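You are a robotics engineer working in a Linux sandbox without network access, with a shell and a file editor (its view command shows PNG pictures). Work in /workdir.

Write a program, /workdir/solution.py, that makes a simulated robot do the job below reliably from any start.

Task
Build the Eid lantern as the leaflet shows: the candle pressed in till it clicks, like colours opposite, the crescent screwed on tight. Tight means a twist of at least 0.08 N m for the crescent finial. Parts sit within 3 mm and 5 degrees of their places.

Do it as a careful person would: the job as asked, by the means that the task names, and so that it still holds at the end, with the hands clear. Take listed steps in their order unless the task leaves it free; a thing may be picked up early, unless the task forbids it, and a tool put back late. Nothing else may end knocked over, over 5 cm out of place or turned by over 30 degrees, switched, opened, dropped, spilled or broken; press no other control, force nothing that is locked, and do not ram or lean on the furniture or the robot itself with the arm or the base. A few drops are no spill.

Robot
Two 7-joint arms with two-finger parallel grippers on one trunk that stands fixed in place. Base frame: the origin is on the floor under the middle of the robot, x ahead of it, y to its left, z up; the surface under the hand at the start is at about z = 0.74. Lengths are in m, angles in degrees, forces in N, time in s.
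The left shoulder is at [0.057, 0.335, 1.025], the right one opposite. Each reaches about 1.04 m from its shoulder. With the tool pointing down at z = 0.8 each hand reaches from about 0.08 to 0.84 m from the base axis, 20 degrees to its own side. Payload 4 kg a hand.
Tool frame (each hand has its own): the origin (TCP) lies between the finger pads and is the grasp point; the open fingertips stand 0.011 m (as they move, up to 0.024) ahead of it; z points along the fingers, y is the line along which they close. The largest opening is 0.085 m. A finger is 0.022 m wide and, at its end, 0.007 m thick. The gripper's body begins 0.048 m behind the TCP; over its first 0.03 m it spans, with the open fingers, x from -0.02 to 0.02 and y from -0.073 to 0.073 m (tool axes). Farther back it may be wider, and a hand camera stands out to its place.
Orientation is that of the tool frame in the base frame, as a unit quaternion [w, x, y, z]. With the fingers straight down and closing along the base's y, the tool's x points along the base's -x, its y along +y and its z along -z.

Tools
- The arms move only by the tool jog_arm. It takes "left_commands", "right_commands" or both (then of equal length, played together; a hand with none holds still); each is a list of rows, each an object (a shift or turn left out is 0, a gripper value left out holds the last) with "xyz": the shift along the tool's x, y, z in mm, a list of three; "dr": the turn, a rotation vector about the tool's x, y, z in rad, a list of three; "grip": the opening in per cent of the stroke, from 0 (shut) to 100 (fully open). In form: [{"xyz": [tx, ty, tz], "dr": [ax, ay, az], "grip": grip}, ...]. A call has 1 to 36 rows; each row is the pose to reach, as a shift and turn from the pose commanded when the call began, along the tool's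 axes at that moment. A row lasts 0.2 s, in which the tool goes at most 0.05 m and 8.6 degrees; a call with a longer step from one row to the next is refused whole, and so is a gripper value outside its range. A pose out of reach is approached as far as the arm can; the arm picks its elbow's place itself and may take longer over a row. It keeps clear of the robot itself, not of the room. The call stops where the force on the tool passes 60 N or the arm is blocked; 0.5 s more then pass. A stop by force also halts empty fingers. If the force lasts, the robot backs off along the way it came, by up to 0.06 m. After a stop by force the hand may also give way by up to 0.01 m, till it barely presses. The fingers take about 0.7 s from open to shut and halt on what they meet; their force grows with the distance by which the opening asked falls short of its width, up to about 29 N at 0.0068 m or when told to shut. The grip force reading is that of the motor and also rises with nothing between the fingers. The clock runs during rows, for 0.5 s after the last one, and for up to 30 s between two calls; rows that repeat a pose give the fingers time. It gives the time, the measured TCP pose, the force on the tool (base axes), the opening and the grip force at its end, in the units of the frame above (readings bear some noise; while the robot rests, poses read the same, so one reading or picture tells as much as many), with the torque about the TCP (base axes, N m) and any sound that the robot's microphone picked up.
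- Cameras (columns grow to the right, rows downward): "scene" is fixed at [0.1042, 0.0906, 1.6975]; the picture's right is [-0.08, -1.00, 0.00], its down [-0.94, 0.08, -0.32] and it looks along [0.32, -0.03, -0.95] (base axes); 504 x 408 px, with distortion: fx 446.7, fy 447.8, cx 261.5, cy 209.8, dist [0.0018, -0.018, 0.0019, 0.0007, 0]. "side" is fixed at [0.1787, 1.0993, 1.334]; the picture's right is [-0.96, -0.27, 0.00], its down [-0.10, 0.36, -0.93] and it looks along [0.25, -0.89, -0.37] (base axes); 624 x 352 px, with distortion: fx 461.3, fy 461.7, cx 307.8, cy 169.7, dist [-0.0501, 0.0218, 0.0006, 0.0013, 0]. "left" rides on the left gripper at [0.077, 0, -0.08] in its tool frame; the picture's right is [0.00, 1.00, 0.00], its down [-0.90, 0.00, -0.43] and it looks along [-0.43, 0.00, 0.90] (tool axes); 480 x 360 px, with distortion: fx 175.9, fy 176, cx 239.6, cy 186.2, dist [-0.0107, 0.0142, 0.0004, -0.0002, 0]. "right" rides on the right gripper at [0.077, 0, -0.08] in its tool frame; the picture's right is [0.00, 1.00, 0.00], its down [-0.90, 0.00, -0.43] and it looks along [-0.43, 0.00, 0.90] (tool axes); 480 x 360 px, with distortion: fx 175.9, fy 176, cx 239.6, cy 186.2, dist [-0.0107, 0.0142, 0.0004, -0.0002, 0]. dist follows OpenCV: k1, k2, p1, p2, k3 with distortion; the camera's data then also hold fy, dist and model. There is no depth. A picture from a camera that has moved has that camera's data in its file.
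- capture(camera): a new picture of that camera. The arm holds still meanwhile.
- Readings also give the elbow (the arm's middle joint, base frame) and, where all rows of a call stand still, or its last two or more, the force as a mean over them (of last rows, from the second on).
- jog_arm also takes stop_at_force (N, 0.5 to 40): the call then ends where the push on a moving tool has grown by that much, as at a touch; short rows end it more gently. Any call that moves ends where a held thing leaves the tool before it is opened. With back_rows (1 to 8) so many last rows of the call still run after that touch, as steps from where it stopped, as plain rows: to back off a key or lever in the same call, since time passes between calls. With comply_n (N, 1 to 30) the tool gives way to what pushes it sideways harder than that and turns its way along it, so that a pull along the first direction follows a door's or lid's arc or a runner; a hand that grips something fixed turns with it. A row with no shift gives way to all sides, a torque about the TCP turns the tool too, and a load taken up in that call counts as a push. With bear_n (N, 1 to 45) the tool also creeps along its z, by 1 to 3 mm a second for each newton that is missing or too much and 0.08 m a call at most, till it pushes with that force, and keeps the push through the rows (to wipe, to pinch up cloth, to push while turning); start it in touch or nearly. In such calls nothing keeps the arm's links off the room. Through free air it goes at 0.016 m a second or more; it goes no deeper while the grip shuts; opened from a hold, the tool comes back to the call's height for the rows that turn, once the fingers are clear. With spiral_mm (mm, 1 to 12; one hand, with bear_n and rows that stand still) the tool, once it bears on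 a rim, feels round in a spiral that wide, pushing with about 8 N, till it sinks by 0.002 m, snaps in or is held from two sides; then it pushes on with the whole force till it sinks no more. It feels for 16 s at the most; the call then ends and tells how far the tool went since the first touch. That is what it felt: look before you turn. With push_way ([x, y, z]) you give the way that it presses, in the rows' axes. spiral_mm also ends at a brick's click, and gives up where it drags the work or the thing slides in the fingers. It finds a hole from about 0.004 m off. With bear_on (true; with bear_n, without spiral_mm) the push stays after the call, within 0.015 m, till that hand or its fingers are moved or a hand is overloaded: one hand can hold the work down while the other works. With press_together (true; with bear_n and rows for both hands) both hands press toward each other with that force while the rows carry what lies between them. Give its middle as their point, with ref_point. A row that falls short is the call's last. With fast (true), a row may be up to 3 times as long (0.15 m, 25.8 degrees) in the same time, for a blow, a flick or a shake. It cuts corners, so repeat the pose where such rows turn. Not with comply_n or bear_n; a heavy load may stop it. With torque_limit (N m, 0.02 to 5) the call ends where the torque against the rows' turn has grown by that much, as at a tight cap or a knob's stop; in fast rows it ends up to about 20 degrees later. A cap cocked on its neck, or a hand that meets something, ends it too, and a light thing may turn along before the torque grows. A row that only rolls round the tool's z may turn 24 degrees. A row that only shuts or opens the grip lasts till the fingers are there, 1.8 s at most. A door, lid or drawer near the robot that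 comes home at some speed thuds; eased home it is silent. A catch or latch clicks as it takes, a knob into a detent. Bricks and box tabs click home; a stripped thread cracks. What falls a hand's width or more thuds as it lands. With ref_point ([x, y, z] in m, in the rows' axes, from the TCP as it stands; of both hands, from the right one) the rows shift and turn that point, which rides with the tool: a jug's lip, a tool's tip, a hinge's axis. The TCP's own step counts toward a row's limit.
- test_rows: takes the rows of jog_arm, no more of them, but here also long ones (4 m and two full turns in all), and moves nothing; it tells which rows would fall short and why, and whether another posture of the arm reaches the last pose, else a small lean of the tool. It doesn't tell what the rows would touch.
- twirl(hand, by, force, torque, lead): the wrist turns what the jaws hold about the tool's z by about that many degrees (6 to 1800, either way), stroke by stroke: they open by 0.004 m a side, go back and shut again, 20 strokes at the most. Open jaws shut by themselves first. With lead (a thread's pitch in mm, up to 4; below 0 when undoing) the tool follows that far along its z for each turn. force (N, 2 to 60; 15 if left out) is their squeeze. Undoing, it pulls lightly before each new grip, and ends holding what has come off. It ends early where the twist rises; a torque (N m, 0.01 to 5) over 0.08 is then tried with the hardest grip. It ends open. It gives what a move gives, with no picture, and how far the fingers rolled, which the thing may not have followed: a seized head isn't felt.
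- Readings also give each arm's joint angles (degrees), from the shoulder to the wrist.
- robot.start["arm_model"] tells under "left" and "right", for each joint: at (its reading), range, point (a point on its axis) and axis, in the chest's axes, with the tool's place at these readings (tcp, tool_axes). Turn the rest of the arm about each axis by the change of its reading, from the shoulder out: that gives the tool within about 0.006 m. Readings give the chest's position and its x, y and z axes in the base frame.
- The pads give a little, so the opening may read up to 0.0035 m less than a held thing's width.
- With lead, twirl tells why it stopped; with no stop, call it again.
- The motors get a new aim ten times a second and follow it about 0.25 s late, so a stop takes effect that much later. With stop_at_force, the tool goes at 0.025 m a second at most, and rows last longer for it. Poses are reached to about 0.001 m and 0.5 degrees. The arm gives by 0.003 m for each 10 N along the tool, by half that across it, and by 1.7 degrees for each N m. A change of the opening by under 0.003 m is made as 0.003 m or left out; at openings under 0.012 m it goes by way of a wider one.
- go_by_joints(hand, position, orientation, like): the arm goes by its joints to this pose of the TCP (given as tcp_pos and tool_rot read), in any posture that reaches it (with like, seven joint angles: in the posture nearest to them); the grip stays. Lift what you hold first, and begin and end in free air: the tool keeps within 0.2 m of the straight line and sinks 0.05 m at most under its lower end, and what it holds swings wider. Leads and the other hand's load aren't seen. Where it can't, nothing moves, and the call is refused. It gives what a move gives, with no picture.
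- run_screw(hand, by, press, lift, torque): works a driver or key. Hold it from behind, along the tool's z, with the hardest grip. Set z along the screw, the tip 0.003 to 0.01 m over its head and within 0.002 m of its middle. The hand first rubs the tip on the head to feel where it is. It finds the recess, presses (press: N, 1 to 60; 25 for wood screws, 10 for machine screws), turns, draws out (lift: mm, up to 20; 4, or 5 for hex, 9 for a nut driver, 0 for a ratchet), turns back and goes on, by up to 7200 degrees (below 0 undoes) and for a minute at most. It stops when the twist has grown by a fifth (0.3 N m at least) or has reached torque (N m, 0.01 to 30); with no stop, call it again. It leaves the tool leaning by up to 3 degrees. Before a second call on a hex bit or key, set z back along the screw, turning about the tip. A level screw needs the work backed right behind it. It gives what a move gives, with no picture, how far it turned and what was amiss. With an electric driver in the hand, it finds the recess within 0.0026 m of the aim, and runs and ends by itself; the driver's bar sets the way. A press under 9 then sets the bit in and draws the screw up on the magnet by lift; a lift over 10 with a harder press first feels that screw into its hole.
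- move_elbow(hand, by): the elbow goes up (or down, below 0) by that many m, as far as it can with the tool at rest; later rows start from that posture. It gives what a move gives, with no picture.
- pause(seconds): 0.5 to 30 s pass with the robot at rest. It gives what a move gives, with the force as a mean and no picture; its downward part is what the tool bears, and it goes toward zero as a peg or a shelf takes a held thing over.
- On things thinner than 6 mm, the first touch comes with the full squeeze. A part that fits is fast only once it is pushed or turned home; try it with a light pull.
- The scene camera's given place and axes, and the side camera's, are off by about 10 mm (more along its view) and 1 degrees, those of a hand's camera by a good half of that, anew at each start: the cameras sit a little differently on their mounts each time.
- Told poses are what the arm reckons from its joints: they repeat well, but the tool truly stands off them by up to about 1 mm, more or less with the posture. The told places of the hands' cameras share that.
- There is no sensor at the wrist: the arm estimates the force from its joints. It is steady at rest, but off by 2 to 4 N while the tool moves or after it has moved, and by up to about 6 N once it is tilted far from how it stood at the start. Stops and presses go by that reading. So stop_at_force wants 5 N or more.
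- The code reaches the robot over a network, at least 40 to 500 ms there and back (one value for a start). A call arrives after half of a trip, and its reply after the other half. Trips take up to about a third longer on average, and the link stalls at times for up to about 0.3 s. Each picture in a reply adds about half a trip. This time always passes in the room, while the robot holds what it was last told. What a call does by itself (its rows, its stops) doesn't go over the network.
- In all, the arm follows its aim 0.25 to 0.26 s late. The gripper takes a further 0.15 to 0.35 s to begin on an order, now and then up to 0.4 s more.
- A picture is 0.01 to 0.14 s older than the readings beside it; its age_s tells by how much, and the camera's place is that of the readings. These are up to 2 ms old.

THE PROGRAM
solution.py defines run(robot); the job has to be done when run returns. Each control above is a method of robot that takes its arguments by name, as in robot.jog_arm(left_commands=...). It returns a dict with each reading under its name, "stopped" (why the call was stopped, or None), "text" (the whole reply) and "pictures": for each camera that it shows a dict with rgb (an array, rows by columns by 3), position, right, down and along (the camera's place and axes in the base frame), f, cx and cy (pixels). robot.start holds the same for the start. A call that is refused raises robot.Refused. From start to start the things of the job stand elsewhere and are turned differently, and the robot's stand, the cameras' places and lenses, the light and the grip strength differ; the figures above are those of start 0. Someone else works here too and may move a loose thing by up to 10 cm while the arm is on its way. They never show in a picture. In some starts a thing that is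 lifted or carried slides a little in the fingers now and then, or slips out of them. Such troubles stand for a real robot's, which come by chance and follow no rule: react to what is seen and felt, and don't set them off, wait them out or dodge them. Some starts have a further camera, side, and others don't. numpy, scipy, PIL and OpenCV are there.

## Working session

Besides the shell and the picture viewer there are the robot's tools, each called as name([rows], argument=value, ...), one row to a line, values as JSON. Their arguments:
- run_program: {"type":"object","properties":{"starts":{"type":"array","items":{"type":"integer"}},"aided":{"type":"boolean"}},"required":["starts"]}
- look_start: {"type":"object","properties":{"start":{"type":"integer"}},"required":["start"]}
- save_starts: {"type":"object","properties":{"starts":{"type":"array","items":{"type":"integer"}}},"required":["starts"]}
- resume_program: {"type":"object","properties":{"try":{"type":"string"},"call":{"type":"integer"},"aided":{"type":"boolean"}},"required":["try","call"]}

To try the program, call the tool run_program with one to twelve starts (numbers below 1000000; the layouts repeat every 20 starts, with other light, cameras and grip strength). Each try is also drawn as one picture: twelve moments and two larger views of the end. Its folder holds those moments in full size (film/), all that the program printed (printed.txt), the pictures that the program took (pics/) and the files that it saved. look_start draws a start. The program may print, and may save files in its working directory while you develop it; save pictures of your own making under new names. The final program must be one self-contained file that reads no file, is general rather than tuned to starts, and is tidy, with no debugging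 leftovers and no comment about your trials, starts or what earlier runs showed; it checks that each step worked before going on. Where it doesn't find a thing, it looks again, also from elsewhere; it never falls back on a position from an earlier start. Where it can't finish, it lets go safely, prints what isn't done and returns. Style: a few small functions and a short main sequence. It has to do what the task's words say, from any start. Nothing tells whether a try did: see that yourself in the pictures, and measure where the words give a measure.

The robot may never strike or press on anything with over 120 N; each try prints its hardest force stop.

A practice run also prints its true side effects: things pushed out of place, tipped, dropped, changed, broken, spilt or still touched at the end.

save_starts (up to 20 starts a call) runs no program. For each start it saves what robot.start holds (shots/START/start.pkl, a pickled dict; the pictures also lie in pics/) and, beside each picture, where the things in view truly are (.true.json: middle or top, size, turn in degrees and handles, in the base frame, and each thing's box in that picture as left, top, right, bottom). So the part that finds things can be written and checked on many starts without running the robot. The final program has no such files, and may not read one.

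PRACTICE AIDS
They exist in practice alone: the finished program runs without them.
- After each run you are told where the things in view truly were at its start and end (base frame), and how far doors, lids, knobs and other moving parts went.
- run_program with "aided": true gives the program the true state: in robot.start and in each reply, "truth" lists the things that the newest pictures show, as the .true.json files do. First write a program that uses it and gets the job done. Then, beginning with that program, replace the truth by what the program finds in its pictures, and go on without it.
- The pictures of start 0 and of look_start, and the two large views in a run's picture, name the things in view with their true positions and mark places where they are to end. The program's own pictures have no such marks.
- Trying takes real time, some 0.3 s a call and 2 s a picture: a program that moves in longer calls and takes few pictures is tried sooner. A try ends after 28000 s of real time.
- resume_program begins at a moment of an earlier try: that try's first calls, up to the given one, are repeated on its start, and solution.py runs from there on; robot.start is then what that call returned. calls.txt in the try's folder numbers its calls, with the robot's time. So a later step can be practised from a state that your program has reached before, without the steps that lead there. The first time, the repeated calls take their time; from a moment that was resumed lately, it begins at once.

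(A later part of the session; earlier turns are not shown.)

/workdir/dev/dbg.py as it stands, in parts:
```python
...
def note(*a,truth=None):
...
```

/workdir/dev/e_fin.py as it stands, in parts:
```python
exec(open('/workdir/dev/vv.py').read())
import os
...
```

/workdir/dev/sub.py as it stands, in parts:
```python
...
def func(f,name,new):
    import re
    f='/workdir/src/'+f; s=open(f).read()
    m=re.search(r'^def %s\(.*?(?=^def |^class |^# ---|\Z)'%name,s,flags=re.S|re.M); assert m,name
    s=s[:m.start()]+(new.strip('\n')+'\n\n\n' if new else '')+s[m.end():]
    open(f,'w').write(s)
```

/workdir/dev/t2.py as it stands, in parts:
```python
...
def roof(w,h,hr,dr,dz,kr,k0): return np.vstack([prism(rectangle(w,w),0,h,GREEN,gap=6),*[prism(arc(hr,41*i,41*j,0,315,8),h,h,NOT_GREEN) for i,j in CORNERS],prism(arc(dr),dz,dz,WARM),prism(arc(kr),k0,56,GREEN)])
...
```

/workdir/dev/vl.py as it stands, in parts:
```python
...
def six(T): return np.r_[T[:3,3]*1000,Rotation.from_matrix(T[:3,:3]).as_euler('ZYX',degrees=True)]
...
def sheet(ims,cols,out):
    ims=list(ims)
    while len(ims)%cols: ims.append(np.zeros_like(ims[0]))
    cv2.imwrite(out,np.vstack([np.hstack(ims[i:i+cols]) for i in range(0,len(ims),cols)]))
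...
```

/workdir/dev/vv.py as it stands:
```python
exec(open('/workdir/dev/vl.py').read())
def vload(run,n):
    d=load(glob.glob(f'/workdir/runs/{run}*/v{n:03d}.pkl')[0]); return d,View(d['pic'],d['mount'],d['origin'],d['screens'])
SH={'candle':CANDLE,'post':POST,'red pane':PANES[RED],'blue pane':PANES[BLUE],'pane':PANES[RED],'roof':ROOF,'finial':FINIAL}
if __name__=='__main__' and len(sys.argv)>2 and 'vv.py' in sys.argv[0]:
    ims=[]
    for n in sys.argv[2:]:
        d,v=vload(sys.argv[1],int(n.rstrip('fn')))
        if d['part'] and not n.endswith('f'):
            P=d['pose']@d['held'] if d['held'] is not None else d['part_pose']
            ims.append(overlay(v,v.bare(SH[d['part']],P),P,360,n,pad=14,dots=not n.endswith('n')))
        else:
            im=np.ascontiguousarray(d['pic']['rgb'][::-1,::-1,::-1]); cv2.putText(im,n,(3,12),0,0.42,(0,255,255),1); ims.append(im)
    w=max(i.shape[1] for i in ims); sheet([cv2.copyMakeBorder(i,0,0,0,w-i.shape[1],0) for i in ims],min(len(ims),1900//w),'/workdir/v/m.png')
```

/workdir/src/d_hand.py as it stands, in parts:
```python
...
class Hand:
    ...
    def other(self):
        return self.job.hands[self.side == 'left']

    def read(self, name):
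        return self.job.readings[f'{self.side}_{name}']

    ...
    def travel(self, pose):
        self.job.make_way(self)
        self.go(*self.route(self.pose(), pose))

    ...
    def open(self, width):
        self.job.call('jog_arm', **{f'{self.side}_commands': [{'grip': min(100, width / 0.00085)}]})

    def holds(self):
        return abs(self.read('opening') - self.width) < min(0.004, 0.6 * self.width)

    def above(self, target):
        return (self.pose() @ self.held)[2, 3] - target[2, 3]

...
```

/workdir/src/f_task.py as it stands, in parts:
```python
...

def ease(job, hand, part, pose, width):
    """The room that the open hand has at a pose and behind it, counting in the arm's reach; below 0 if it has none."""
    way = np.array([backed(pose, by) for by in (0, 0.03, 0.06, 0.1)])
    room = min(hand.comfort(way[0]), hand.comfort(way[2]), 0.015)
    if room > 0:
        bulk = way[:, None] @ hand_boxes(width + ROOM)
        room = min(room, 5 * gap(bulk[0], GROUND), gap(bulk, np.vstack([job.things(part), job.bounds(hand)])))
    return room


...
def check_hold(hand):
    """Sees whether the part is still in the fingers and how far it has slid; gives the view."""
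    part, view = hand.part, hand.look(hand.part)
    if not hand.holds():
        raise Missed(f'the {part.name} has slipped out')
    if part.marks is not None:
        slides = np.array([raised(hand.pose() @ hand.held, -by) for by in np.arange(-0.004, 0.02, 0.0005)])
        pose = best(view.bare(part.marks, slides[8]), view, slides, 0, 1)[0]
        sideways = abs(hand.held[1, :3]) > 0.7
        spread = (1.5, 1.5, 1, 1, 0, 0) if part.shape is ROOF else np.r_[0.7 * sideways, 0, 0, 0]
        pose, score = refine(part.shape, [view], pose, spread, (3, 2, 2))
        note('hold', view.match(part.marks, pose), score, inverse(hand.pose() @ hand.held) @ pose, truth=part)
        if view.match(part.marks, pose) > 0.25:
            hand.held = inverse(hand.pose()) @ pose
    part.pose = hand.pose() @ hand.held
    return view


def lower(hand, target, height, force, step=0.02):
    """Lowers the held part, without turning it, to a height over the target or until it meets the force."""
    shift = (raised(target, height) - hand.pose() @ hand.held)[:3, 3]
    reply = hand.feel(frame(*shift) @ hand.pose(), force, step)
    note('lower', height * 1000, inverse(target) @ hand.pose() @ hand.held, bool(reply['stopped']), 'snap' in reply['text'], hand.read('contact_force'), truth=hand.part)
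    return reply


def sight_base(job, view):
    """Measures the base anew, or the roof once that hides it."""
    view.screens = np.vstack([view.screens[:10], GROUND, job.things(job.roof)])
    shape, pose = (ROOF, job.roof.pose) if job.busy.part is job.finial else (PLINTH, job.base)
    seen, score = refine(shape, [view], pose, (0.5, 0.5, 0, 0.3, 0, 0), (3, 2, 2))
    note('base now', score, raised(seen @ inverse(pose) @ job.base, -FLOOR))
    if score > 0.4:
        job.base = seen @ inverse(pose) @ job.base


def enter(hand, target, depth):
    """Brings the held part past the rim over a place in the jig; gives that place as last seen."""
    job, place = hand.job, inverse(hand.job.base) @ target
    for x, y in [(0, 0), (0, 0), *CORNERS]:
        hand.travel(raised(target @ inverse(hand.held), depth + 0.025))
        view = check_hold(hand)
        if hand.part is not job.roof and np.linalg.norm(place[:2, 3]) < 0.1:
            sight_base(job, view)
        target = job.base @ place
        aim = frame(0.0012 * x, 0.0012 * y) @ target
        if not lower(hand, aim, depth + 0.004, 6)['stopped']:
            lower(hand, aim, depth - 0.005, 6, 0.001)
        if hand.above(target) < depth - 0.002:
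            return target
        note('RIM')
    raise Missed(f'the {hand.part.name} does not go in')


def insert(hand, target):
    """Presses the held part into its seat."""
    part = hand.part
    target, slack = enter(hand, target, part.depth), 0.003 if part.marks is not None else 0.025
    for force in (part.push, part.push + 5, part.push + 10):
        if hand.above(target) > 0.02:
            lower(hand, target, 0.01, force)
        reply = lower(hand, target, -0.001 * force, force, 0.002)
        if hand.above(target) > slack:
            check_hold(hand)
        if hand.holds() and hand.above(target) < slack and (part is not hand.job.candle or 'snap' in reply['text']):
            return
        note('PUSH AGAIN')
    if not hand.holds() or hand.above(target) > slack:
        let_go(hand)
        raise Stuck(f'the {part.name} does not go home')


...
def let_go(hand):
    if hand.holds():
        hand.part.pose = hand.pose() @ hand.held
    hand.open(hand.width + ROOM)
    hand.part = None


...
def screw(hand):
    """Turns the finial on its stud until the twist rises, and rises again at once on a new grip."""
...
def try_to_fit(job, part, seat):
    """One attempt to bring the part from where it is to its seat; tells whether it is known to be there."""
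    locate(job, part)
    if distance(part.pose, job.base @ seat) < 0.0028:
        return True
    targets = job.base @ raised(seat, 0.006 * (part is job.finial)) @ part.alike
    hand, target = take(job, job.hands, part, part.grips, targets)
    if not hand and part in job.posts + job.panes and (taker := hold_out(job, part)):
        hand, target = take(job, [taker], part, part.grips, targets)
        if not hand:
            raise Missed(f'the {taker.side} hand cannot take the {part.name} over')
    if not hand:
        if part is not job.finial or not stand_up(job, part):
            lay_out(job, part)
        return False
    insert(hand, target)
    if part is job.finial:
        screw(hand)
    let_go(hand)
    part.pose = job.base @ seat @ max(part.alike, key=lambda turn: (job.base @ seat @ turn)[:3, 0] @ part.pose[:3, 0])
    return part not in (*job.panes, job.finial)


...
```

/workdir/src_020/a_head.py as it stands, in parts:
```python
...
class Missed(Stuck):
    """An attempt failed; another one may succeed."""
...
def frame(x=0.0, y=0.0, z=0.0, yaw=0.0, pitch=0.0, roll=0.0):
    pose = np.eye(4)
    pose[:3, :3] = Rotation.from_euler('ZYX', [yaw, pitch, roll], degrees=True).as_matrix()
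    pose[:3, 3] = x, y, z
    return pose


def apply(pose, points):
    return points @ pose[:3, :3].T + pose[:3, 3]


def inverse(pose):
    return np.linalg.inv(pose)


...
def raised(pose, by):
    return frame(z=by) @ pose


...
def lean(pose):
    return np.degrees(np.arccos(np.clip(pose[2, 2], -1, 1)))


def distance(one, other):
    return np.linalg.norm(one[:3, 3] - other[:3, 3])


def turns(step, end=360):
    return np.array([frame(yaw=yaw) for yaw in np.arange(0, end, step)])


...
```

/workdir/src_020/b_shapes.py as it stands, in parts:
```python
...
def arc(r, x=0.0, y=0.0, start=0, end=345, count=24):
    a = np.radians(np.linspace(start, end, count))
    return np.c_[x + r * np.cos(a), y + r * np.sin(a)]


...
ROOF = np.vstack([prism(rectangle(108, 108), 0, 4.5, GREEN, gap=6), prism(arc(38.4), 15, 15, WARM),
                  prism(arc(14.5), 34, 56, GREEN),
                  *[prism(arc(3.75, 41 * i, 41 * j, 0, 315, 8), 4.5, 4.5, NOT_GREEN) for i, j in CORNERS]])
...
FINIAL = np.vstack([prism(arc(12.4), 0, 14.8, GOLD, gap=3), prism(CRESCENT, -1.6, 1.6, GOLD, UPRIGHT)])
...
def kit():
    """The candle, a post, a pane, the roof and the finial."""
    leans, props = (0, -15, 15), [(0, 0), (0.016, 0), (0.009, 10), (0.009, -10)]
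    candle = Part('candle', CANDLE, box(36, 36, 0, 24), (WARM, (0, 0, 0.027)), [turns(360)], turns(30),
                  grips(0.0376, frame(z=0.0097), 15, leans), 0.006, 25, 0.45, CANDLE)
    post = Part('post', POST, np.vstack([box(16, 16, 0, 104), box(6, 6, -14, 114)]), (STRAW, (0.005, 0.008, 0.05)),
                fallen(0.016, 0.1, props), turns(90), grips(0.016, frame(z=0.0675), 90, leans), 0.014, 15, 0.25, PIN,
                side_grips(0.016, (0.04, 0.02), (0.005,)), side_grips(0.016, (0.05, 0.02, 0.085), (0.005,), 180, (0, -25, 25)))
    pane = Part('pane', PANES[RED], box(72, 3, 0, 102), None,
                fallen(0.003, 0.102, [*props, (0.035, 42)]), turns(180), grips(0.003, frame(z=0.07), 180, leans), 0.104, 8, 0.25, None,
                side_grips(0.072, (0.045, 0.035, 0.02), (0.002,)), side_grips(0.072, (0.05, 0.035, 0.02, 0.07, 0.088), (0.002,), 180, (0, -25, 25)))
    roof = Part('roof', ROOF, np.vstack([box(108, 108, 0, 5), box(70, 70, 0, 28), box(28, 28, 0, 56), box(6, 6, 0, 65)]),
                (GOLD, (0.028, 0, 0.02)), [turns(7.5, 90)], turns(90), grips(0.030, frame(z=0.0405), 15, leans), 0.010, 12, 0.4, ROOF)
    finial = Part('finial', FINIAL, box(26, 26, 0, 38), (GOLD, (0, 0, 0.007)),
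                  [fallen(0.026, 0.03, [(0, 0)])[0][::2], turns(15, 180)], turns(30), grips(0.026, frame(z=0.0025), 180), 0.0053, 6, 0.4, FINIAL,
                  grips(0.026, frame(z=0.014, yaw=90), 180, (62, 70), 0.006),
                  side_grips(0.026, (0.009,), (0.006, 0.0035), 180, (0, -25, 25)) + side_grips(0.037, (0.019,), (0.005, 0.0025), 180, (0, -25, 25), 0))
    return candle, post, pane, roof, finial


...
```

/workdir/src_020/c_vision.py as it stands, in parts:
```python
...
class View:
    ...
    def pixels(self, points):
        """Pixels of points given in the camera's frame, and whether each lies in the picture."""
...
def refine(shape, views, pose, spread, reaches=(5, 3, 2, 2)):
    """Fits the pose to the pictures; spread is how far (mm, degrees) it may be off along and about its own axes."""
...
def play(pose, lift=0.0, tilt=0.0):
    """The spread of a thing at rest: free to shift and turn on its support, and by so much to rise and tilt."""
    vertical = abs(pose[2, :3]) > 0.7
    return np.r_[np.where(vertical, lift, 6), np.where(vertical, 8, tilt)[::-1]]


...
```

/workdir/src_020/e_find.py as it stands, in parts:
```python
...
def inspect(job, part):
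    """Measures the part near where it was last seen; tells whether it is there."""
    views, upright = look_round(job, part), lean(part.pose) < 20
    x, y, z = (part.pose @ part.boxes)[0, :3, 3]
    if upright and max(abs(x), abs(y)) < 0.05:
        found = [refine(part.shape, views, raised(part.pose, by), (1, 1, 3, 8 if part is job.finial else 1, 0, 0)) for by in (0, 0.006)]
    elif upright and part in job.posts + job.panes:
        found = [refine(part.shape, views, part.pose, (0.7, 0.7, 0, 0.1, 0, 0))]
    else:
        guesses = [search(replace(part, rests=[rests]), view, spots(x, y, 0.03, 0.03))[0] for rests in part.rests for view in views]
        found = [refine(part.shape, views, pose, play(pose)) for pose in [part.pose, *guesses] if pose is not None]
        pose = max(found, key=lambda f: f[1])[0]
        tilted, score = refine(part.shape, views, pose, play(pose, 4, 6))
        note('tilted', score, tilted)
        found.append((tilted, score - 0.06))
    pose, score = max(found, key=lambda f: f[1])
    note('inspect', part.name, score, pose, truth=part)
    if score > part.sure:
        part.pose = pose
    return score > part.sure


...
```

```bash
cd /workdir && grep -h -B5 -A6 "lower -8 .* 7.1 " runs/021*/log.txt | cut -c1-170
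```

```text
 332 #51 gripped 0.0028 [0.5 -0.0 0.3 0.0 0.0 0.0] 
 336 #52 base now 0.469 [-0.3 -0.5 0.0 -0.1 0.0 0.0] 
 338 #52 lower 108 [-0.2 -0.3 108.0 0.4 0.1 0.1] False False [-0.1 0.8 1.0]  TRUE [0.0 39.0 918.0] y-180.0 t0
 341 #52 lower 99 [0.5 0.1 99.0 0.4 -0.0 0.1] False False [0.1 0.9 0.6]  TRUE [1.0 40.0 909.0] y-180.0 t0
 345 #52 lower 10 [-0.3 0.1 9.9 0.4 0.1 0.3] False False [-0.8 0.7 1.6]  TRUE [0.0 40.0 820.0] y-180.0 t1
 347 #52 lower -8 [-0.2 0.5 7.1 0.4 -0.0 0.2] True False [-0.6 0.1 1.8]  TRUE [0.0 40.0 817.0] y-180.0 t0
 362 #54 inspect blue pane 0.344 [0.3 40.0 766.7 0.4 0.0 0.0]  TRUE [0.0 40.0 817.0] y-180.0 t0
 372 #56 inspect blue pane 0.646 [4.5 -270.0 746.0 90.0 0.0 0.0]  TRUE [4.0 -270.0 797.0] y-90.0 t0
 372 #56 plan blue pane right 15 [0.0 -0.3 0.8 -90.0 0.0 0.0] [-0.0 -0.0 0.9 -180.1 0.0 0.0] True 
 380 #56 gripped 0.0028 [0.7 -0.0 -0.3 0.0 0.0 0.0] 
 385 #57 base now 0.106 [-0.3 -1.1 -0.0 -0.1 0.0 0.0] 
 386 #57 lower 108 [0.5 -0.0 108.1 0.1 0.0 0.0] False False [-1.2 -0.1 2.3]  TRUE [1.0 -42.0 925.0] y-180.0 t0
```

```bash
cd /workdir && python3 - <<'E'
import sys; sys.path.insert(0,'dev'); from sub import *
sub('f_task.py',("""        spread = (1.5, 1.5, 1, 1, 0, 0) if part.shape is ROOF else np.r_[0.7 * sideways, 0, 0, 0]
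""","""        spread = (1.5, 1.5, 1, 1, 0, 0) if part.shape is ROOF else np.r_[0.7 * sideways, 0, 0, 0]
        if part.shape is FINIAL and distance(pose, slides[8]) < 0.0025:
            pose, spread = slides[8], (1.5, 1.5, 0, 1, 0, 0)
"""),
("""        job.base = seen @ inverse(pose) @ job.base
""","""        job.base = seen @ inverse(pose) @ job.base
        job.roof.pose = seen if shape is ROOF else job.roof.pose
"""))
func('f_task.py','enter','''
def enter(hand, target, depth):
    """Brings the held part past the rim over a place in the jig, feeling round for it; gives that place as last seen."""
    job, place, rim = hand.job, inverse(hand.job.base) @ target, depth
    if depth < 0.05 and aside(hand.pose() @ hand.held, target) < 0.004 and hand.above(target) < rim - 0.002:
        return target
    hand.travel(raised(target @ inverse(hand.held), depth + 0.025))
    view = check_hold(hand)
    if hand.part is not job.roof and np.linalg.norm(place[:2, 3]) < 0.1:
        sight_base(job, view)
    target, clear = job.base @ place, depth + 0.004
    for x, y in PROBES:
        aim = frame(x, y) @ target
        if not lower(hand, aim, clear, 6)['stopped']:
            lower(hand, aim, depth - 0.005, 6, 0.001)
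        if not hand.holds():
            break
        if hand.above(target) < rim - 0.002:
            return target
        rim, clear = np.clip(hand.above(target), rim, depth + 0.002), hand.above(target) + 0.004
        note('RIM')
    raise Missed(f'the {hand.part.name} does not go in')
''')
func('f_task.py','insert','''
def insert(hand, target):
    """Presses the held part into its seat; tells whether it was felt to go home."""
    part, target = hand.part, enter(hand, target, hand.part.depth)
    for force in (part.push, part.push + 5, part.push + 10):
        if hand.above(target) > 0.02:
            lower(hand, target, 0.01, force)
        clicked = 'snap' in lower(hand, target, -0.001 * force, force, 0.002)['text']
        if hand.above(target) > 0.002:
            check_hold(hand)
        if hand.holds() and hand.above(target) < 0.002 and (clicked or part is not hand.job.candle):
            return True
        note('PUSH AGAIN')
    return False
''')
sub('a_head.py',("""def turns(""","""def aside(one, other):
    return np.linalg.norm(one[:2, 3] - other[:2, 3])


def turns("""))
sub('f_task.py',("""def ease(""","""PROBES = np.vstack([(0, 0), arc(0.002, end=300, count=6), (0, 0), arc(0.0035, start=30, end=330, count=6)])


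def ease("""),
("""    if distance(part.pose, job.base @ seat) < 0.0028:
""","""    if aside(part.pose, job.base @ seat) < 0.004 and abs(part.pose - job.base @ seat)[2, 3] < 0.0025 and lean(part.pose) < 5:
"""),
("""    insert(hand, target)
    if part is job.finial:
        screw(hand)
    let_go(hand)
    part.pose = job.base @ seat @ max(part.alike, key=lambda turn: (job.base @ seat @ turn)[:3, 0] @ part.pose[:3, 0])
    return part not in (*job.panes, job.finial)
""","""    home = insert(hand, target)
    if part is job.finial:
        screw(hand)
    let_go(hand)
    part.pose = job.base @ seat @ max(part.alike, key=lambda turn: (job.base @ seat @ turn)[:3, 0] @ part.pose[:3, 0])
    return home and part not in (*job.panes, job.finial)
"""))
sub('b_shapes.py',("180), 0.0053, 6","180), 0.0035, 6"))
sub('e_find.py',("""        found = [refine(part.shape, views, pose, play(pose)) for pose in [part.pose, *guesses] if pose is not None]
        pose = max(found, key=lambda f: f[1])[0]
""","""        found = [refine(part.shape, views, pose, play(pose)) for pose in guesses if pose is not None]
        pose = max([*found, refine(part.shape, views, part.pose, play(part.pose))], key=lambda f: f[1])[0]
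"""))
E
python3 dev/mk.py; cat > /tmp/s.py <<'E'
exec(open('/workdir/dev/vv.py').read())
ims=[]
for run,n in [('020_start0',29),('020_start1',29),('020_start1',31),('020_start1',60),('019_start3',55),('016_start5',58)]:
    try: d,v=vload(run,n)
    except Exception as e: print(run,n,e); continue
    im=cv2.resize(np.ascontiguousarray(d['pic']['rgb'][::-1,::-1,::-1]),None,fx=1.33,fy=1.33,interpolation=cv2.INTER_CUBIC); cv2.putText(im,f'{run} {n}',(3,12),0,0.42,(0,255,255),1); ims.append(im)
sheet(ims,3,'/workdir/v/m.png')
E
python3 /tmp/s.py
```

```text
1023 lines
```

run_program(starts=[10,12,15,16,17,18,19], aided=true)

```text
start 10: the program ran to its end; ended at 1273 s after 696 calls; force stops 0; side effects: none; picture: runs/024_start10/film.png
truly, at the start (base frame, m): corner post middle [0.422, 0.377, 0.812], turned -90.0 degrees; corner post middle [0.422, 0.312, 0.812], turned -90.0 degrees; corner post middle [0.492, 0.377, 0.812], turned -90.0 degrees; corner post middle [0.492, 0.312, 0.812], turned -90.0 degrees; red window pane middle [0.422, -0.063, 0.797], turned -90.0 degrees; blue window pane middle [0.422, -0.163, 0.797], turned -90.0 degrees; red window pane middle [0.492, -0.163, 0.797], turned -90.0 degrees; blue window pane middle [0.492, -0.063, 0.797], turned -90.0 degrees; lantern roof middle [0.285, 0.171, 0.778], turned -89.0 degrees; battery candle middle [0.269, -0.01, 0.764], turned -59.0 degrees; crescent finial middle [0.279, -0.095, 0.759], turned 47.0 degrees; leaflet middle [0.691, 0.002, 0.873], turned -83.0 degrees; lantern base middle [0.417, 0.107, 0.759], turned -90.0 degrees; lantern jig middle [0.377, 0.107, 0.751], turned -90.0 degrees
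truly, at the end (base frame, m): corner post middle [0.461, 0.148, 0.817], turned -90.0 degrees; corner post middle [0.462, 0.067, 0.817], turned -90.0 degrees; corner post middle [0.374, 0.148, 0.817], turned -90.0 degrees; corner post middle [0.373, 0.066, 0.817], turned -90.0 degrees; red window pane middle [0.461, 0.107, 0.817], turned -89.0 degrees; blue window pane middle [0.418, 0.067, 0.825], turned -178.0 degrees; red window pane middle [0.373, 0.107, 0.817], turned -91.0 degrees; blue window pane middle [0.417, 0.149, 0.817], turned 180.0 degrees; lantern roof middle [0.285, 0.171, 0.778], turned -88.0 degrees; battery candle middle [0.417, 0.107, 0.785], turned -55.0 degrees; crescent finial middle [0.281, -0.094, 0.759], turned 47.0 degrees
The lantern is not finished: the roof could not be fitted.

start 12: the program ran to its end; ended at 709 s after 296 calls; force stops 0; side effects: none; picture: runs/024_start12/film.png
truly, at the start (base frame, m): corner post middle [0.422, 0.277, 0.812], turned -90.0 degrees; corner post middle [0.422, 0.212, 0.812], turned -90.0 degrees; corner post middle [0.492, 0.277, 0.812], turned -90.0 degrees; corner post middle [0.492, 0.212, 0.812], turned -90.0 degrees; red window pane middle [0.422, -0.163, 0.797], turned -90.0 degrees; blue window pane middle [0.422, -0.263, 0.797], turned -90.0 degrees; red window pane middle [0.492, -0.263, 0.797], turned -90.0 degrees; blue window pane middle [0.492, -0.163, 0.797], turned -90.0 degrees; lantern roof middle [0.265, 0.242, 0.778], turned -103.0 degrees; battery candle middle [0.383, -0.134, 0.764], turned 78.0 degrees; crescent finial middle [0.299, -0.028, 0.759], turned -35.0 degrees; leaflet middle [0.717, 0.141, 0.873], turned -83.0 degrees; lantern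 base middle [0.417, 0.007, 0.759], turned -90.0 degrees; lantern jig middle [0.377, 0.007, 0.751], turned -90.0 degrees
truly, at the end (base frame, m): corner post middle [0.458, 0.048, 0.816], turned 180.0 degrees; corner post middle [0.457, -0.034, 0.816], turned -91.0 degrees; corner post middle [0.376, 0.049, 0.816], turned -91.0 degrees; corner post middle [0.375, -0.033, 0.816], turned -90.0 degrees; red window pane middle [0.458, 0.006, 0.817], turned -91.0 degrees; blue window pane middle [0.416, -0.034, 0.817], turned 179.0 degrees; red window pane middle [0.376, 0.008, 0.817], turned -91.0 degrees; blue window pane middle [0.417, 0.048, 0.817], turned 179.0 degrees; lantern roof middle [0.417, 0.007, 0.902], turned -91.0 degrees; battery candle middle [0.417, 0.007, 0.785], turned -43.0 degrees; crescent finial middle [0.417, 0.007, 0.945], turned 57.0 degrees
The lantern is built.

start 15: the program ran to its end; ended at 892 s after 362 calls; force stops 0; side effects: none; picture: runs/024_start15/film.png
truly, at the start (base frame, m): corner post middle [0.472, 0.277, 0.812], turned -90.0 degrees; corner post middle [0.472, 0.212, 0.812], turned -90.0 degrees; corner post middle [0.542, 0.277, 0.812], turned -90.0 degrees; corner post middle [0.542, 0.212, 0.812], turned -90.0 degrees; red window pane middle [0.472, -0.163, 0.797], turned -90.0 degrees; blue window pane middle [0.472, -0.263, 0.797], turned -90.0 degrees; red window pane middle [0.542, -0.263, 0.797], turned -90.0 degrees; blue window pane middle [0.542, -0.163, 0.797], turned -90.0 degrees; lantern roof middle [0.348, 0.233, 0.778], turned -144.0 degrees; battery candle middle [0.276, -0.081, 0.764], turned -159.0 degrees; crescent finial middle [0.312, -0.023, 0.759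], turned 3.0 degrees; lantern base middle [0.467, 0.007, 0.759], turned -90.0 degrees; lantern jig middle [0.427, 0.007, 0.751], turned -90.0 degrees; leaflet middle [0.749, 0.068, 0.873], turned -97.0 degrees
truly, at the end (base frame, m): corner post middle [0.509, 0.048, 0.816], turned 179.0 degrees; corner post middle [0.508, -0.035, 0.816], turned -90.0 degrees; corner post middle [0.427, 0.048, 0.816], turned -90.0 degrees; corner post middle [0.426, -0.034, 0.816], turned -91.0 degrees; red window pane middle [0.509, 0.006, 0.817], turned -91.0 degrees; blue window pane middle [0.467, -0.034, 0.817], turned 179.0 degrees; red window pane middle [0.426, 0.007, 0.817], turned -91.0 degrees; blue window pane middle [0.468, 0.048, 0.817], turned 179.0 degrees; lantern roof middle [0.467, 0.007, 0.902], turned -180.0 degrees; battery candle middle [0.467, 0.007, 0.785], turned -163.0 degrees; crescent finial middle [0.467, 0.007, 0.945], turned -121.0 degrees
The lantern is built.

start 16: the program ran to its end; ended at 668 s after 309 calls; force stops 0; side effects: none; picture: runs/024_start16/film.png
truly, at the start (base frame, m): corner post middle [0.422, 0.277, 0.812], turned -90.0 degrees; corner post middle [0.422, 0.212, 0.812], turned -90.0 degrees; corner post middle [0.492, 0.277, 0.812], turned -90.0 degrees; corner post middle [0.492, 0.212, 0.812], turned -90.0 degrees; red window pane middle [0.422, -0.163, 0.797], turned -90.0 degrees; blue window pane middle [0.422, -0.263, 0.797], turned -90.0 degrees; red window pane middle [0.492, -0.263, 0.797], turned -90.0 degrees; blue window pane middle [0.492, -0.163, 0.797], turned -90.0 degrees; lantern roof middle [0.318, 0.249, 0.778], turned -5.0 degrees; battery candle middle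 [0.241, -0.153, 0.764], turned -132.0 degrees; crescent finial middle [0.313, 0.069, 0.759], turned -138.0 degrees; leaflet middle [0.715, 0.018, 0.873], turned -85.0 degrees; lantern base middle [0.417, 0.007, 0.759], turned -90.0 degrees; lantern jig middle [0.377, 0.007, 0.751], turned -90.0 degrees
truly, at the end (base frame, m): corner post middle [0.458, 0.048, 0.816], turned -91.0 degrees; corner post middle [0.457, -0.034, 0.816], turned -90.0 degrees; corner post middle [0.376, 0.049, 0.816], turned -90.0 degrees; corner post middle [0.375, -0.033, 0.816], turned -90.0 degrees; red window pane middle [0.458, 0.006, 0.817], turned -91.0 degrees; blue window pane middle [0.416, -0.034, 0.817], turned 179.0 degrees; red window pane middle [0.376, 0.008, 0.817], turned -91.0 degrees; blue window pane middle [0.418, 0.048, 0.817], turned 179.0 degrees; lantern roof middle [0.417, 0.007, 0.902], turned 0.0 degrees; battery candle middle [0.417, 0.007, 0.785], turned -162.0 degrees; crescent finial middle [0.417, 0.007, 0.945], turned -122.0 degrees
The lantern is built.

start 17: the program ran to its end; ended at 378 s after 182 calls; force stops 0; side effects: none; picture: runs/024_start17/film.png
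truly, at the start (base frame, m): corner post middle [0.422, 0.327, 0.812], turned -90.0 degrees; corner post middle [0.422, 0.262, 0.812], turned -90.0 degrees; corner post middle [0.492, 0.327, 0.812], turned -90.0 degrees; corner post middle [0.492, 0.262, 0.812], turned -90.0 degrees; red window pane middle [0.422, -0.113, 0.797], turned -90.0 degrees; blue window pane middle [0.422, -0.213, 0.797], turned -90.0 degrees; red window pane middle [0.492, -0.213, 0.797], turned -90.0 degrees; blue window pane middle [0.492, -0.113, 0.797], turned -90.0 degrees; lantern roof middle [0.324, 0.286, 0.778], turned 122.0 degrees; battery candle middle [0.304, 0.051, 0.764], turned -149.0 degrees; crescent finial middle [0.213, -0.134, 0.753], turned 15.0 degrees; lantern base middle [0.417, 0.057, 0.759], turned -90.0 degrees; lantern jig middle [0.377, 0.057, 0.751], turned -90.0 degrees; leaflet middle [0.708, -0.033, 0.873], turned -81.0 degrees
truly, at the end (base frame, m): corner post middle [0.459, 0.099, 0.816], turned -90.0 degrees; corner post middle [0.459, 0.017, 0.816], turned -90.0 degrees; corner post middle [0.377, 0.099, 0.816], turned -90.0 degrees; corner post middle [0.377, 0.017, 0.816], turned -90.0 degrees; red window pane middle [0.459, 0.058, 0.817], turned -90.0 degrees; blue window pane middle [0.422, -0.213, 0.797], turned -90.0 degrees; red window pane middle [0.553, -0.201, 0.753], turned -90.0 degrees; blue window pane middle [0.492, -0.113, 0.797], turned -90.0 degrees; lantern roof middle [0.324, 0.286, 0.778], turned 122.0 degrees; battery candle middle [0.418, 0.058, 0.785], turned -143.0 degrees; crescent finial middle [0.213, -0.134, 0.753], turned 15.0 degrees
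The lantern is not finished: the red pane could not be fitted.

start 18: the program ran to its end; ended at 902 s after 339 calls; force stops 0; side effects: none; picture: runs/024_start18/film.png
truly, at the start (base frame, m): corner post middle [0.422, 0.227, 0.812], turned -90.0 degrees; corner post middle [0.422, 0.162, 0.812], turned -90.0 degrees; corner post middle [0.492, 0.227, 0.812], turned -90.0 degrees; corner post middle [0.492, 0.162, 0.812], turned -90.0 degrees; red window pane middle [0.422, -0.213, 0.797], turned -90.0 degrees; blue window pane middle [0.422, -0.313, 0.797], turned -90.0 degrees; red window pane middle [0.492, -0.313, 0.797], turned -90.0 degrees; blue window pane middle [0.492, -0.213, 0.797], turned -90.0 degrees; lantern roof middle [0.283, 0.192, 0.778], turned 139.0 degrees; battery candle middle [0.236, 0.033, 0.764], turned -64.0 degrees; crescent finial middle [0.388, -0.178, 0.759], turned -8.0 degrees; lantern base middle [0.417, -0.043, 0.759], turned -90.0 degrees; lantern jig middle [0.377, -0.043, 0.751], turned -90.0 degrees; leaflet middle [0.702, 0.017, 0.873], turned -98.0 degrees
truly, at the end (base frame, m): corner post middle [0.458, -0.002, 0.816], turned 180.0 degrees; corner post middle [0.458, -0.084, 0.816], turned -90.0 degrees; corner post middle [0.376, -0.001, 0.816], turned -90.0 degrees; corner post middle [0.376, -0.083, 0.816], turned -90.0 degrees; red window pane middle [0.458, -0.043, 0.817], turned -90.0 degrees; blue window pane middle [0.417, -0.084, 0.817], turned 180.0 degrees; red window pane middle [0.376, -0.042, 0.817], turned -90.0 degrees; blue window pane middle [0.418, -0.002, 0.817], turned 179.0 degrees; lantern roof middle [0.417, -0.043, 0.902], turned -180.0 degrees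; battery candle middle [0.417, -0.043, 0.785], turned -124.0 degrees; crescent finial middle [0.417, -0.043, 0.945], turned -72.0 degrees
The lantern is built.

start 19: the program ran to its end; ended at 727 s after 291 calls; force stops 0; side effects: none; picture: runs/024_start19/film.png
truly, at the start (base frame, m): corner post middle [0.572, 0.277, 0.812], turned -90.0 degrees; corner post middle [0.572, 0.212, 0.812], turned -90.0 degrees; corner post middle [0.642, 0.277, 0.812], turned -90.0 degrees; corner post middle [0.642, 0.212, 0.812], turned -90.0 degrees; red window pane middle [0.572, -0.163, 0.797], turned -90.0 degrees; blue window pane middle [0.572, -0.263, 0.797], turned -90.0 degrees; red window pane middle [0.642, -0.263, 0.797], turned -90.0 degrees; blue window pane middle [0.642, -0.163, 0.797], turned -90.0 degrees; lantern roof middle [0.458, 0.234, 0.778], turned 69.0 degrees; battery candle middle [0.532, -0.102, 0.764], turned -104.0 degrees; crescent finial middle [0.451, -0.074, 0.759], turned -62.0 degrees; lantern jig middle [0.527, 0.007, 0.751], turned -90.0 degrees; lantern base middle [0.567, 0.007, 0.759], turned -90.0 degrees
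truly, at the end (base frame, m): corner post middle [0.608, 0.048, 0.816], turned 179.0 degrees; corner post middle [0.608, -0.034, 0.816], turned -90.0 degrees; corner post middle [0.526, 0.049, 0.816], turned -90.0 degrees; corner post middle [0.526, -0.033, 0.816], turned -90.0 degrees; red window pane middle [0.608, 0.007, 0.817], turned -90.0 degrees; blue window pane middle [0.567, -0.034, 0.817], turned 180.0 degrees; red window pane middle [0.526, 0.008, 0.817], turned -90.0 degrees; blue window pane middle [0.568, 0.048, 0.817], turned 180.0 degrees; lantern roof middle [0.568, 0.007, 0.902], turned 90.0 degrees; battery candle middle [0.567, 0.007, 0.785], turned -72.0 degrees; crescent finial middle [0.568, 0.007, 0.945], turned -65.0 degrees
The lantern is built.
```

```bash
cd /workdir && grep -n -E "MISS|RIM|AGAIN" runs/024_start1[2569]/log.txt runs/024_start18/log.txt | cut -c1-190; echo; awk '$1>225 && $1<520' runs/024_start10/log.txt | cut -c1-160 | head -75; echo; tail -32 runs/024_start17/log.txt | cut -c1-190
```

```text
runs/024_start12/log.txt:83: 293 #46 RIM 
runs/024_start15/log.txt:120: 495 #66 MISS the left arm stopped short (stopped in row 14 (left hand): the held thing left the tool; the commanded pose is now the measured one) 
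runs/024_start15/log.txt:130: 547 #74 MISS the finial has moved 
runs/024_start15/log.txt:135: 569 #77 MISS the finial has moved 
runs/024_start16/log.txt:77: 228 #42 PUSH AGAIN 
runs/024_start16/log.txt:79: 230 #43 PUSH AGAIN 
runs/024_start16/log.txt:81: 232 #44 PUSH AGAIN 
runs/024_start16/log.txt:95: 289 #53 MISS the right arm stopped short (stopped in row 4 (right hand): the held thing left the tool; the commanded pose is now the measured one) 
runs/024_start18/log.txt:159: 649 #79 RIM 

 226 #34 gripped 0.0161 [-0.0 -0.4 0.2 0.0 0.0 0.0] 
 229 #35 hold 0.69 0.476 [0.3 -0.0 0.0 -0.0 0.0 0.0]  TRUE [40.0 41.0 854.0] y-90.0 t0
 229 #35 base now 0.793 [0.2 0.2 0.0 0.3 0.0 0.0] 
 232 #35 lower 18 [-0.4 1.0 18.2 -0.2 -0.1 -0.1] False False [-0.9 0.9 0.3]  TRUE [40.0 43.0 834.0] y-90.0 t0
 234 #35 lower 9 [0.1 0.1 9.1 -0.2 -0.1 -0.1] False False [-0.8 -0.2 0.7]  TRUE [41.0 42.0 825.0] y-90.0 t0
 237 #35 lower -15 [0.5 -0.9 0.0 -0.2 -0.1 -0.1] True False [-1.3 -0.6 2.3]  TRUE [41.0 41.0 816.0] y-90.0 t0
 245 #37 inspect post 0.567 [75.4 270.3 762.0 0.0 0.0 0.0]  TRUE [75.0 270.0 812.0] y-90.0 t0
 245 #37 plan post left 15 [0.1 0.3 0.9 90.0 0.0 0.0] [-0.0 0.0 0.9 90.3 0.0 0.0] True 
 254 #38 at grip 0.473 [-0.1 0.9 0.0 -0.2 0.0 0.0] 
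 256 #38 gripped 0.0161 [0.0 0.9 0.3 0.0 0.0 0.0] 
 259 #39 hold 0.713 0.521 [0.2 0.0 -0.5 0.0 0.0 -0.0]  TRUE [-42.0 41.0 855.0] y-90.0 t0
 259 #39 base now 0.753 [-0.2 0.1 -0.0 0.1 0.0 0.0] 
 261 #39 lower 18 [0.2 0.4 17.4 0.1 0.1 -0.2] False False [-0.7 0.3 -0.2]  TRUE [-41.0 41.0 834.0] y-90.0 t0
 264 #39 lower 9 [0.3 0.1 9.7 0.1 0.1 -0.1] False False [0.1 0.1 1.6]  TRUE [-41.0 40.0 826.0] y-90.0 t0
 267 #39 lower -15 [0.4 -0.8 -0.8 0.1 0.1 -0.2] True False [-1.4 -0.8 0.2]  TRUE [-41.0 40.0 817.0] y-90.0 t1
 277 #41 inspect red pane 0.674 [4.6 -169.9 746.0 90.0 0.0 0.0]  TRUE [5.0 -170.0 797.0] y-90.0 t0
 277 #41 plan red pane right 15 [0.0 -0.2 0.8 -90.0 0.0 0.0] [0.0 0.0 0.9 -89.9 0.0 0.0] True 
 286 #41 gripped 0.0028 [-0.7 0.0 1.1 0.0 0.0 0.0] 
 289 #42 base now 0.535 [-0.6 1.1 -0.0 0.1 0.0 0.0] 
 292 #42 lower 108 [-0.8 0.5 106.7 -0.1 0.2 -0.1] False False [-0.4 0.6 0.2]  TRUE [39.0 0.0 923.0] y-90.0 t1
 294 #42 lower 99 [-0.2 0.3 99.3 -0.1 0.2 -0.1] False False [0.8 -0.1 -0.4]  TRUE [40.0 1.0 916.0] y-90.0 t1
 298 #42 lower 10 [-0.1 -0.3 9.7 -0.1 0.2 -0.1] False False [0.7 1.1 0.2]  TRUE [40.0 1.0 826.0] y-90.0 t1
 301 #42 lower -8 [-0.2 -0.2 0.7 -0.1 0.2 -0.1] True False [1.4 1.3 0.2]  TRUE [40.0 1.0 817.0] y-90.0 t1
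 308 #44 inspect red pane 0.48 [40.7 0.5 765.7 89.8 0.0 0.0]  TRUE [40.0 0.0 817.0] y-90.0 t0
 315 #46 inspect red pane 0.429 [75.7 -270.8 746.0 90.8 0.0 0.0]  TRUE [75.0 -270.0 797.0] y-90.0 t0
 315 #46 plan red pane right 15 [0.1 -0.3 0.8 -89.2 0.0 0.0] [-0.0 0.0 0.9 -89.9 0.0 0.0] True 
 324 #46 gripped 0.0032 [-0.2 0.0 0.6 0.0 0.0 0.0] 
 328 #47 base now 0.385 [-0.8 1.4 -0.0 0.0 0.0 0.0] 
 330 #47 lower 108 [-0.6 0.3 108.1 0.1 -0.2 -0.4] False False [1.2 0.2 0.8]  TRUE [-43.0 1.0 925.0] y-90.0 t0
 333 #47 lower 99 [0.3 -0.3 98.8 0.1 -0.2 -0.4] False False [-0.1 -0.6 -0.1]  TRUE [-42.0 2.0 915.0] y-90.0 t0
 337 #47 lower 10 [-1.1 0.5 9.7 0.1 -0.2 -0.4] False False [0.8 0.2 0.1]  TRUE [-43.0 1.0 826.0] y-90.0 t1
 340 #47 lower -8 [-0.4 0.0 0.1 0.1 -0.2 -0.3] True False [0.7 -0.6 0.4]  TRUE [-42.0 2.0 817.0] y-90.0 t0
 346 #49 inspect red pane 0.478 [-42.3 0.4 766.3 89.9 0.0 0.0]  TRUE [-42.0 0.0 817.0] y-90.0 t0
 353 #51 inspect blue pane 0.426 [75.4 -170.6 746.0 90.1 0.0 0.0]  TRUE [75.0 -170.0 797.0] y-90.0 t0
 353 #51 plan blue pane right 15 [0.1 -0.2 0.8 -89.9 0.0 0.0] [-0.0 0.0 0.9 -179.9 0.0 0.0] True 
 362 #51 gripped 0.0028 [-0.6 0.0 0.4 0.0 0.0 0.0] 
 367 #52 base now 0.318 [-0.7 1.0 -0.0 0.0 0.0 0.0] 
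 369 #52 lower 108 [-0.2 0.1 107.0 0.0 -0.2 -0.0] False False [0.6 0.4 -0.7]  TRUE [-1.0 43.0 924.0] y-180.0 t0
 372 #52 lower 99 [-0.3 -0.7 99.2 0.0 -0.2 -0.0] False False [0.7 -0.4 -0.9]  TRUE [-1.0 42.0 916.0] y-180.0 t0
 376 #52 lower 10 [0.4 -0.1 10.4 0.0 -0.3 -0.1] False False [-0.2 -1.1 0.2]  TRUE [0.0 43.0 827.0] y-180.0 t0
 379 #52 lower -8 [0.5 0.0 0.2 0.0 -0.2 -0.1] True False [0.4 -1.7 1.3]  TRUE [0.0 43.0 817.0] y-180.0 t0
 394 #54 inspect blue pane 0.413 [-0.6 42.3 766.1 -0.9 0.0 0.0]  TRUE [-1.0 42.0 817.0] y-180.0 t0
 405 #56 inspect blue pane 0.621 [4.9 -269.8 746.0 90.0 0.0 0.0]  TRUE [5.0 -270.0 797.0] y-90.0 t0
 405 #56 plan blue pane right 15 [0.0 -0.3 0.8 -90.0 0.0 0.0] [-0.0 -0.0 0.9 -179.9 0.0 0.0] True 
 413 #56 gripped 0.0028 [-0.9 0.0 0.0 0.0 0.0 0.0] 
 418 #57 base now 0.325 [-0.6 0.3 -0.0 -0.0 0.0 0.0] 
 420 #57 lower 108 [-0.3 -0.5 107.4 0.3 -0.2 -0.0] False False [0.6 -1.3 0.1]  TRUE [-2.0 -40.0 924.0] y-180.0 t0
 423 #57 lower 99 [-0.1 0.4 99.6 0.4 -0.2 -0.0] False False [0.8 -0.4 0.5]  TRUE [-2.0 -39.0 916.0] y-180.0 t0
 427 #57 lower 10 [-0.6 -0.1 10.8 0.4 -0.2 -0.0] False False [-0.5 -0.2 1.7]  TRUE [-2.0 -39.0 827.0] y-180.0 t0
 430 #57 lower -8 [0.2 0.1 2.1 0.4 -0.2 -0.1] True False [-0.1 0.7 1.3]  TRUE [-2.0 -39.0 819.0] y-179.0 t1
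 430 #58 PUSH AGAIN 
 432 #58 lower -13 [1.4 0.1 1.5 0.4 -0.5 -0.1] True False [-1.0 0.5 1.4]  TRUE [-1.0 -39.0 819.0] y-179.0 t2
 439 #60 inspect blue pane 0.363 [-0.9 -39.5 768.3 0.8 0.0 0.0]  TRUE [-1.0 -39.0 819.0] y-179.0 t2
 452 #62 tilted 0.736 [-132.1 65.0 745.9 0.6 -0.1 -0.1] 
 452 #62 inspect roof 0.735 [-132.1 65.0 746.0 0.6 0.0 0.0]  TRUE [-132.0 64.0 778.0] y-89.0 t0
 452 #62 plan roof left 15 [-0.1 0.1 0.8 120.6 0.0 0.0] [-0.0 0.0 0.9 120.1 0.0 0.0] True 
 461 #63 at grip 0.551 [-0.3 -0.3 0.0 0.0 0.0 0.0] 
 464 #63 gripped 0.0297 [0.2 -0.4 0.5 -0.0 0.0 0.0] 
 466 #64 hold 0.532 0.573 [0.2 -0.7 -0.1 -0.1 0.0 0.0]  TRUE [0.0 0.0 937.0] y-90.0 t1
 468 #64 lower 14 [-0.1 0.1 15.0 -0.3 -0.1 -0.2] False False [-1.5 -0.7 -1.8]  TRUE [-1.0 1.0 917.0] y-90.0 t1
 471 #64 lower 5 [0.2 -0.2 11.5 -0.3 -0.1 -0.3] True False [-1.3 -0.5 0.7]  TRUE [0.0 1.0 913.0] y-90.0 t0
 471 #64 RIM 
 472 #64 lower 15.5 [-0.5 0.9 15.3 -0.3 -0.1 -0.2] False False [-0.5 0.3 -0.2]  TRUE [1.0 2.0 917.0] y-90.0 t0
 474 #64 lower 5 [0.4 -0.0 11.4 -0.3 -0.1 -0.2] True False [-1.1 -0.7 1.3]  TRUE [2.0 1.0 913.0] y-90.0 t0
 474 #64 RIM 
 475 #64 lower 15.4 [-0.6 0.2 15.1 -0.3 -0.1 -0.2] False False [0.2 -2.3 -1.0]  TRUE [0.0 3.0 917.0] y-90.0 t0
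 478 #64 lower 5 [-0.5 -0.2 11.3 -0.3 -0.1 -0.2] True False [-2.2 -0.7 0.8]  TRUE [0.0 3.0 913.0] y-90.0 t0
 478 #64 RIM 
 479 #64 lower 15.3 [0.8 0.6 15.3 -0.3 -0.1 -0.2] False False [-0.6 0.1 -1.8]  TRUE [-1.0 3.0 917.0] y-90.0 t0
 481 #64 lower 5 [-0.1 -0.5 11.2 -0.3 -0.1 -0.2] True False [-1.1 -0.8 0.0]  TRUE [-2.0 3.0 913.0] y-90.0 t0
 481 #64 RIM 
 482 #64 lower 15.2 [0.3 0.9 15.6 -0.3 -0.1 -0.2] False False [-1.3 -0.1 -1.0]  TRUE [-2.0 2.0 918.0] y-90.0 t0
 485 #64 lower 5 [0.7 -0.0 11.4 -0.3 -0.1 -0.2] True False [-1.3 1.2 1.2]  TRUE [-2.0 1.0 913.0] y-90.0 t0
 485 #64 RIM 
 486 #64 lower 15.4 [0.2 0.3 15.1 -0.3 -0.1 -0.2] False False [-1.7 -0.6 -0.8]  TRUE [-1.0 0.0 917.0] y-90.0 t0

 251 #39 base now 0.761 [0.7 0.4 0.0 0.1 0.0 0.0] 
 253 #39 lower 18 [-0.2 0.7 18.0 -0.0 -0.2 -0.0] False False [-1.4 0.6 0.5]  TRUE [-41.0 43.0 834.0] y-90.0 t0
 256 #39 lower 9 [0.5 0.2 9.0 -0.0 -0.1 -0.1] False False [-1.2 0.8 -1.3]  TRUE [-41.0 42.0 825.0] y-90.0 t0
 259 #39 lower -15 [0.7 -0.5 0.2 -0.0 -0.2 -0.0] True False [-1.3 1.0 1.3]  TRUE [-40.0 42.0 816.0] y-90.0 t0
 270 #41 inspect red pane 0.657 [4.8 -170.2 746.0 90.0 0.0 0.0]  TRUE [5.0 -170.0 797.0] y-90.0 t0
 270 #41 plan red pane right 15 [0.0 -0.2 0.8 -90.0 0.0 0.0] [0.0 0.0 0.9 -89.9 0.0 0.0] True 
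 280 #41 gripped 0.0028 [-0.1 0.0 0.3 0.0 0.0 0.0] 
 283 #42 base now 0.514 [0.8 0.9 0.0 0.0 0.0 0.0] 
 285 #42 lower 108 [-1.1 -0.5 107.4 -0.0 0.1 0.1] False False [0.0 -0.4 1.1]  TRUE [43.0 1.0 924.0] y-90.0 t0
 288 #42 lower 99 [0.5 0.1 99.6 -0.0 0.0 0.2] False False [0.3 -0.9 1.2]  TRUE [42.0 2.0 916.0] y-90.0 t0
 292 #42 lower 10 [-0.6 -0.1 9.6 -0.0 0.1 0.1] False False [-1.0 -1.0 2.1]  TRUE [42.0 1.0 826.0] y-90.0 t0
 295 #42 lower -8 [0.0 -0.2 0.3 -0.0 0.0 0.2] True False [-0.2 -1.8 2.1]  TRUE [42.0 1.0 817.0] y-90.0 t0
 306 #44 inspect red pane 0.447 [41.8 1.1 765.7 89.6 0.0 0.0]  TRUE [42.0 1.0 817.0] y-90.0 t0
 316 #46 inspect red pane 0.402 [75.9 -271.0 746.0 91.7 0.0 0.0]  TRUE [75.0 -270.0 797.0] y-90.0 t0
 316 #46 plan red pane right 15 [0.1 -0.3 0.8 -88.3 0.0 0.0] [-0.0 0.0 0.9 -90.0 0.0 0.0] True 
 326 #46 gripped 0.0032 [0.3 -0.0 0.8 0.0 0.0 0.0] 
 327 #46 MISS the right arm stopped short (stopped in row 5 (right hand): the held thing left the tool; the commanded pose is now the measured one) 
 335 #48 inspect red pane -0.01 [75.2 -270.7 746.0 91.7 0.0 0.0]  TRUE [136.0 -258.0 753.0] y-90.0 t103
 341 #49 survey 0 red pane 0 None 
 346 #50 survey 1 red pane 0.4 [188.7 -253.2 742.3 -87.2 2.4 80.3] 
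 354 #51 survey 2 red pane 0 None 
 360 #52 survey 3 red pane 0 None 
 368 #53 survey 4 red pane 0.522 [183.2 -261.6 741.5 -88.3 0.0 90.0] 
 368 #53 MISS there is no view of the red pane 
 368 #53 MISS there is no view of the red pane 
 368 #53 MISS there is no view of the red pane 
 368 #53 MISS there is no view of the red pane 
 368 #53 MISS there is no view of the red pane 
 368 #53 MISS there is no view of the red pane 
 368 #53 MISS there is no view of the red pane 
 368 #53 MISS there is no view of the red pane 
 368 #53 MISS there is no view of the red pane 
```

```bash
cd /workdir && cat > /tmp/s.py <<'E'
exec(open('/workdir/dev/vv.py').read())
ims=[]
for n in (57,58,59,60,61,64):
    d,v=vload('024_start10',n)
    u,w,_=v.pixels(apply(inverse(v.pose),np.array([[0,-0.02,0.83]])))
    s=3.0;M=np.array([[-s,0,300+s*u[0]],[0,-s,260+s*w[0]]])
    im=cv2.warpAffine(np.ascontiguousarray(v.lens['rgb'][:,:,::-1]),M,(600,520),flags=cv2.INTER_CUBIC); cv2.putText(im,f'{n} yaw {six(d["pose"])[3]:.0f}',(3,12),0,0.42,(0,255,255),1); ims.append(im)
    print(n,[(t['name'][:6],list(np.round((np.array(t['centre'])-[0.417,0.107,0])*1000)),t['yaw'],t['tilt']) for t in d['truth'] if ('post' in t['name'] or 'pane' in t['name'])].__repr__().replace('np.float64','').replace('.0',''))
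sheet(ims,3,'/workdir/v/m.png')
E
python3 /tmp/s.py
```

```text
57 [('corner', [(40), (42), (816)], -91, 0), ('corner', [(40), (-41), (816)], -90, 0), ('corner', [(-42), (42), (816)], -89, 0), ('corner', [(-42), (-40), (816)], -89, 0), ('red wi', [(40), (0), (817)], -90, 0), ('blue w', [(-2), (-39), (945)], -180, 0), ('red wi', [(-42), (0), (817)], -90, 0), ('blue w', [(-1), (42), (817)], -180, 0)]
58 [('corner', [(44), (41), (817)], -90, 4), ('corner', [(45), (-40), (817)], -91, 5), ('corner', [(-46), (42), (817)], -90, 4), ('corner', [(-47), (-40), (817)], -90, 5), ('red wi', [(45), (1), (817)], -89, 4), ('blue w', [(-2), (-39), (819)], -179, 1), ('red wi', [(-46), (1), (817)], -91, 5), ('blue w', [(-1), (42), (817)], -180, 0)]
59 [('corner', [(44), (41), (817)], -90, 3), ('corner', [(45), (-40), (817)], -90, 4), ('corner', [(-45), (42), (817)], -90, 4), ('corner', [(-46), (-40), (817)], -90, 5), ('red wi', [(44), (1), (817)], -89, 4), ('blue w', [(-1), (-39), (819)], -179, 2), ('red wi', [(-46), (1), (817)], -91, 4), ('blue w', [(-1), (42), (817)], 180, 0)]
60 [('corner', [(44), (41), (817)], -90, 3), ('corner', [(45), (-40), (817)], -90, 4), ('corner', [(-45), (42), (817)], -90, 4), ('corner', [(-46), (-40), (817)], -90, 5), ('red wi', [(44), (1), (817)], -89, 4), ('blue w', [(-1), (-39), (819)], -179, 2), ('red wi', [(-46), (1), (817)], -91, 4), ('blue w', [(-1), (42), (817)], 180, 0)]
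61 [('corner', [(44), (41), (817)], -90, 3), ('corner', [(45), (-40), (817)], -90, 4), ('corner', [(-45), (42), (817)], -90, 4), ('corner', [(-46), (-40), (817)], -90, 5), ('red wi', [(44), (1), (817)], -89, 4), ('blue w', [(-1), (-39), (819)], -179, 2), ('red wi', [(-46), (1), (817)], -91, 4), ('blue w', [(-1), (42), (817)], 180, 0)]
64 [('corner', [(43), (42), (817)], -90, 3), ('corner', [(44), (-40), (817)], -90, 4), ('corner', [(-45), (42), (817)], -90, 4), ('corner', [(-46), (-40), (817)], -90, 5), ('red wi', [(44), (1), (817)], -89, 4), ('blue w', [(-1), (-39), (819)], -179, 2), ('red wi', [(-46), (1), (817)], -91, 4), ('blue w', [(-1), (42), (817)], 180, 0)]
```

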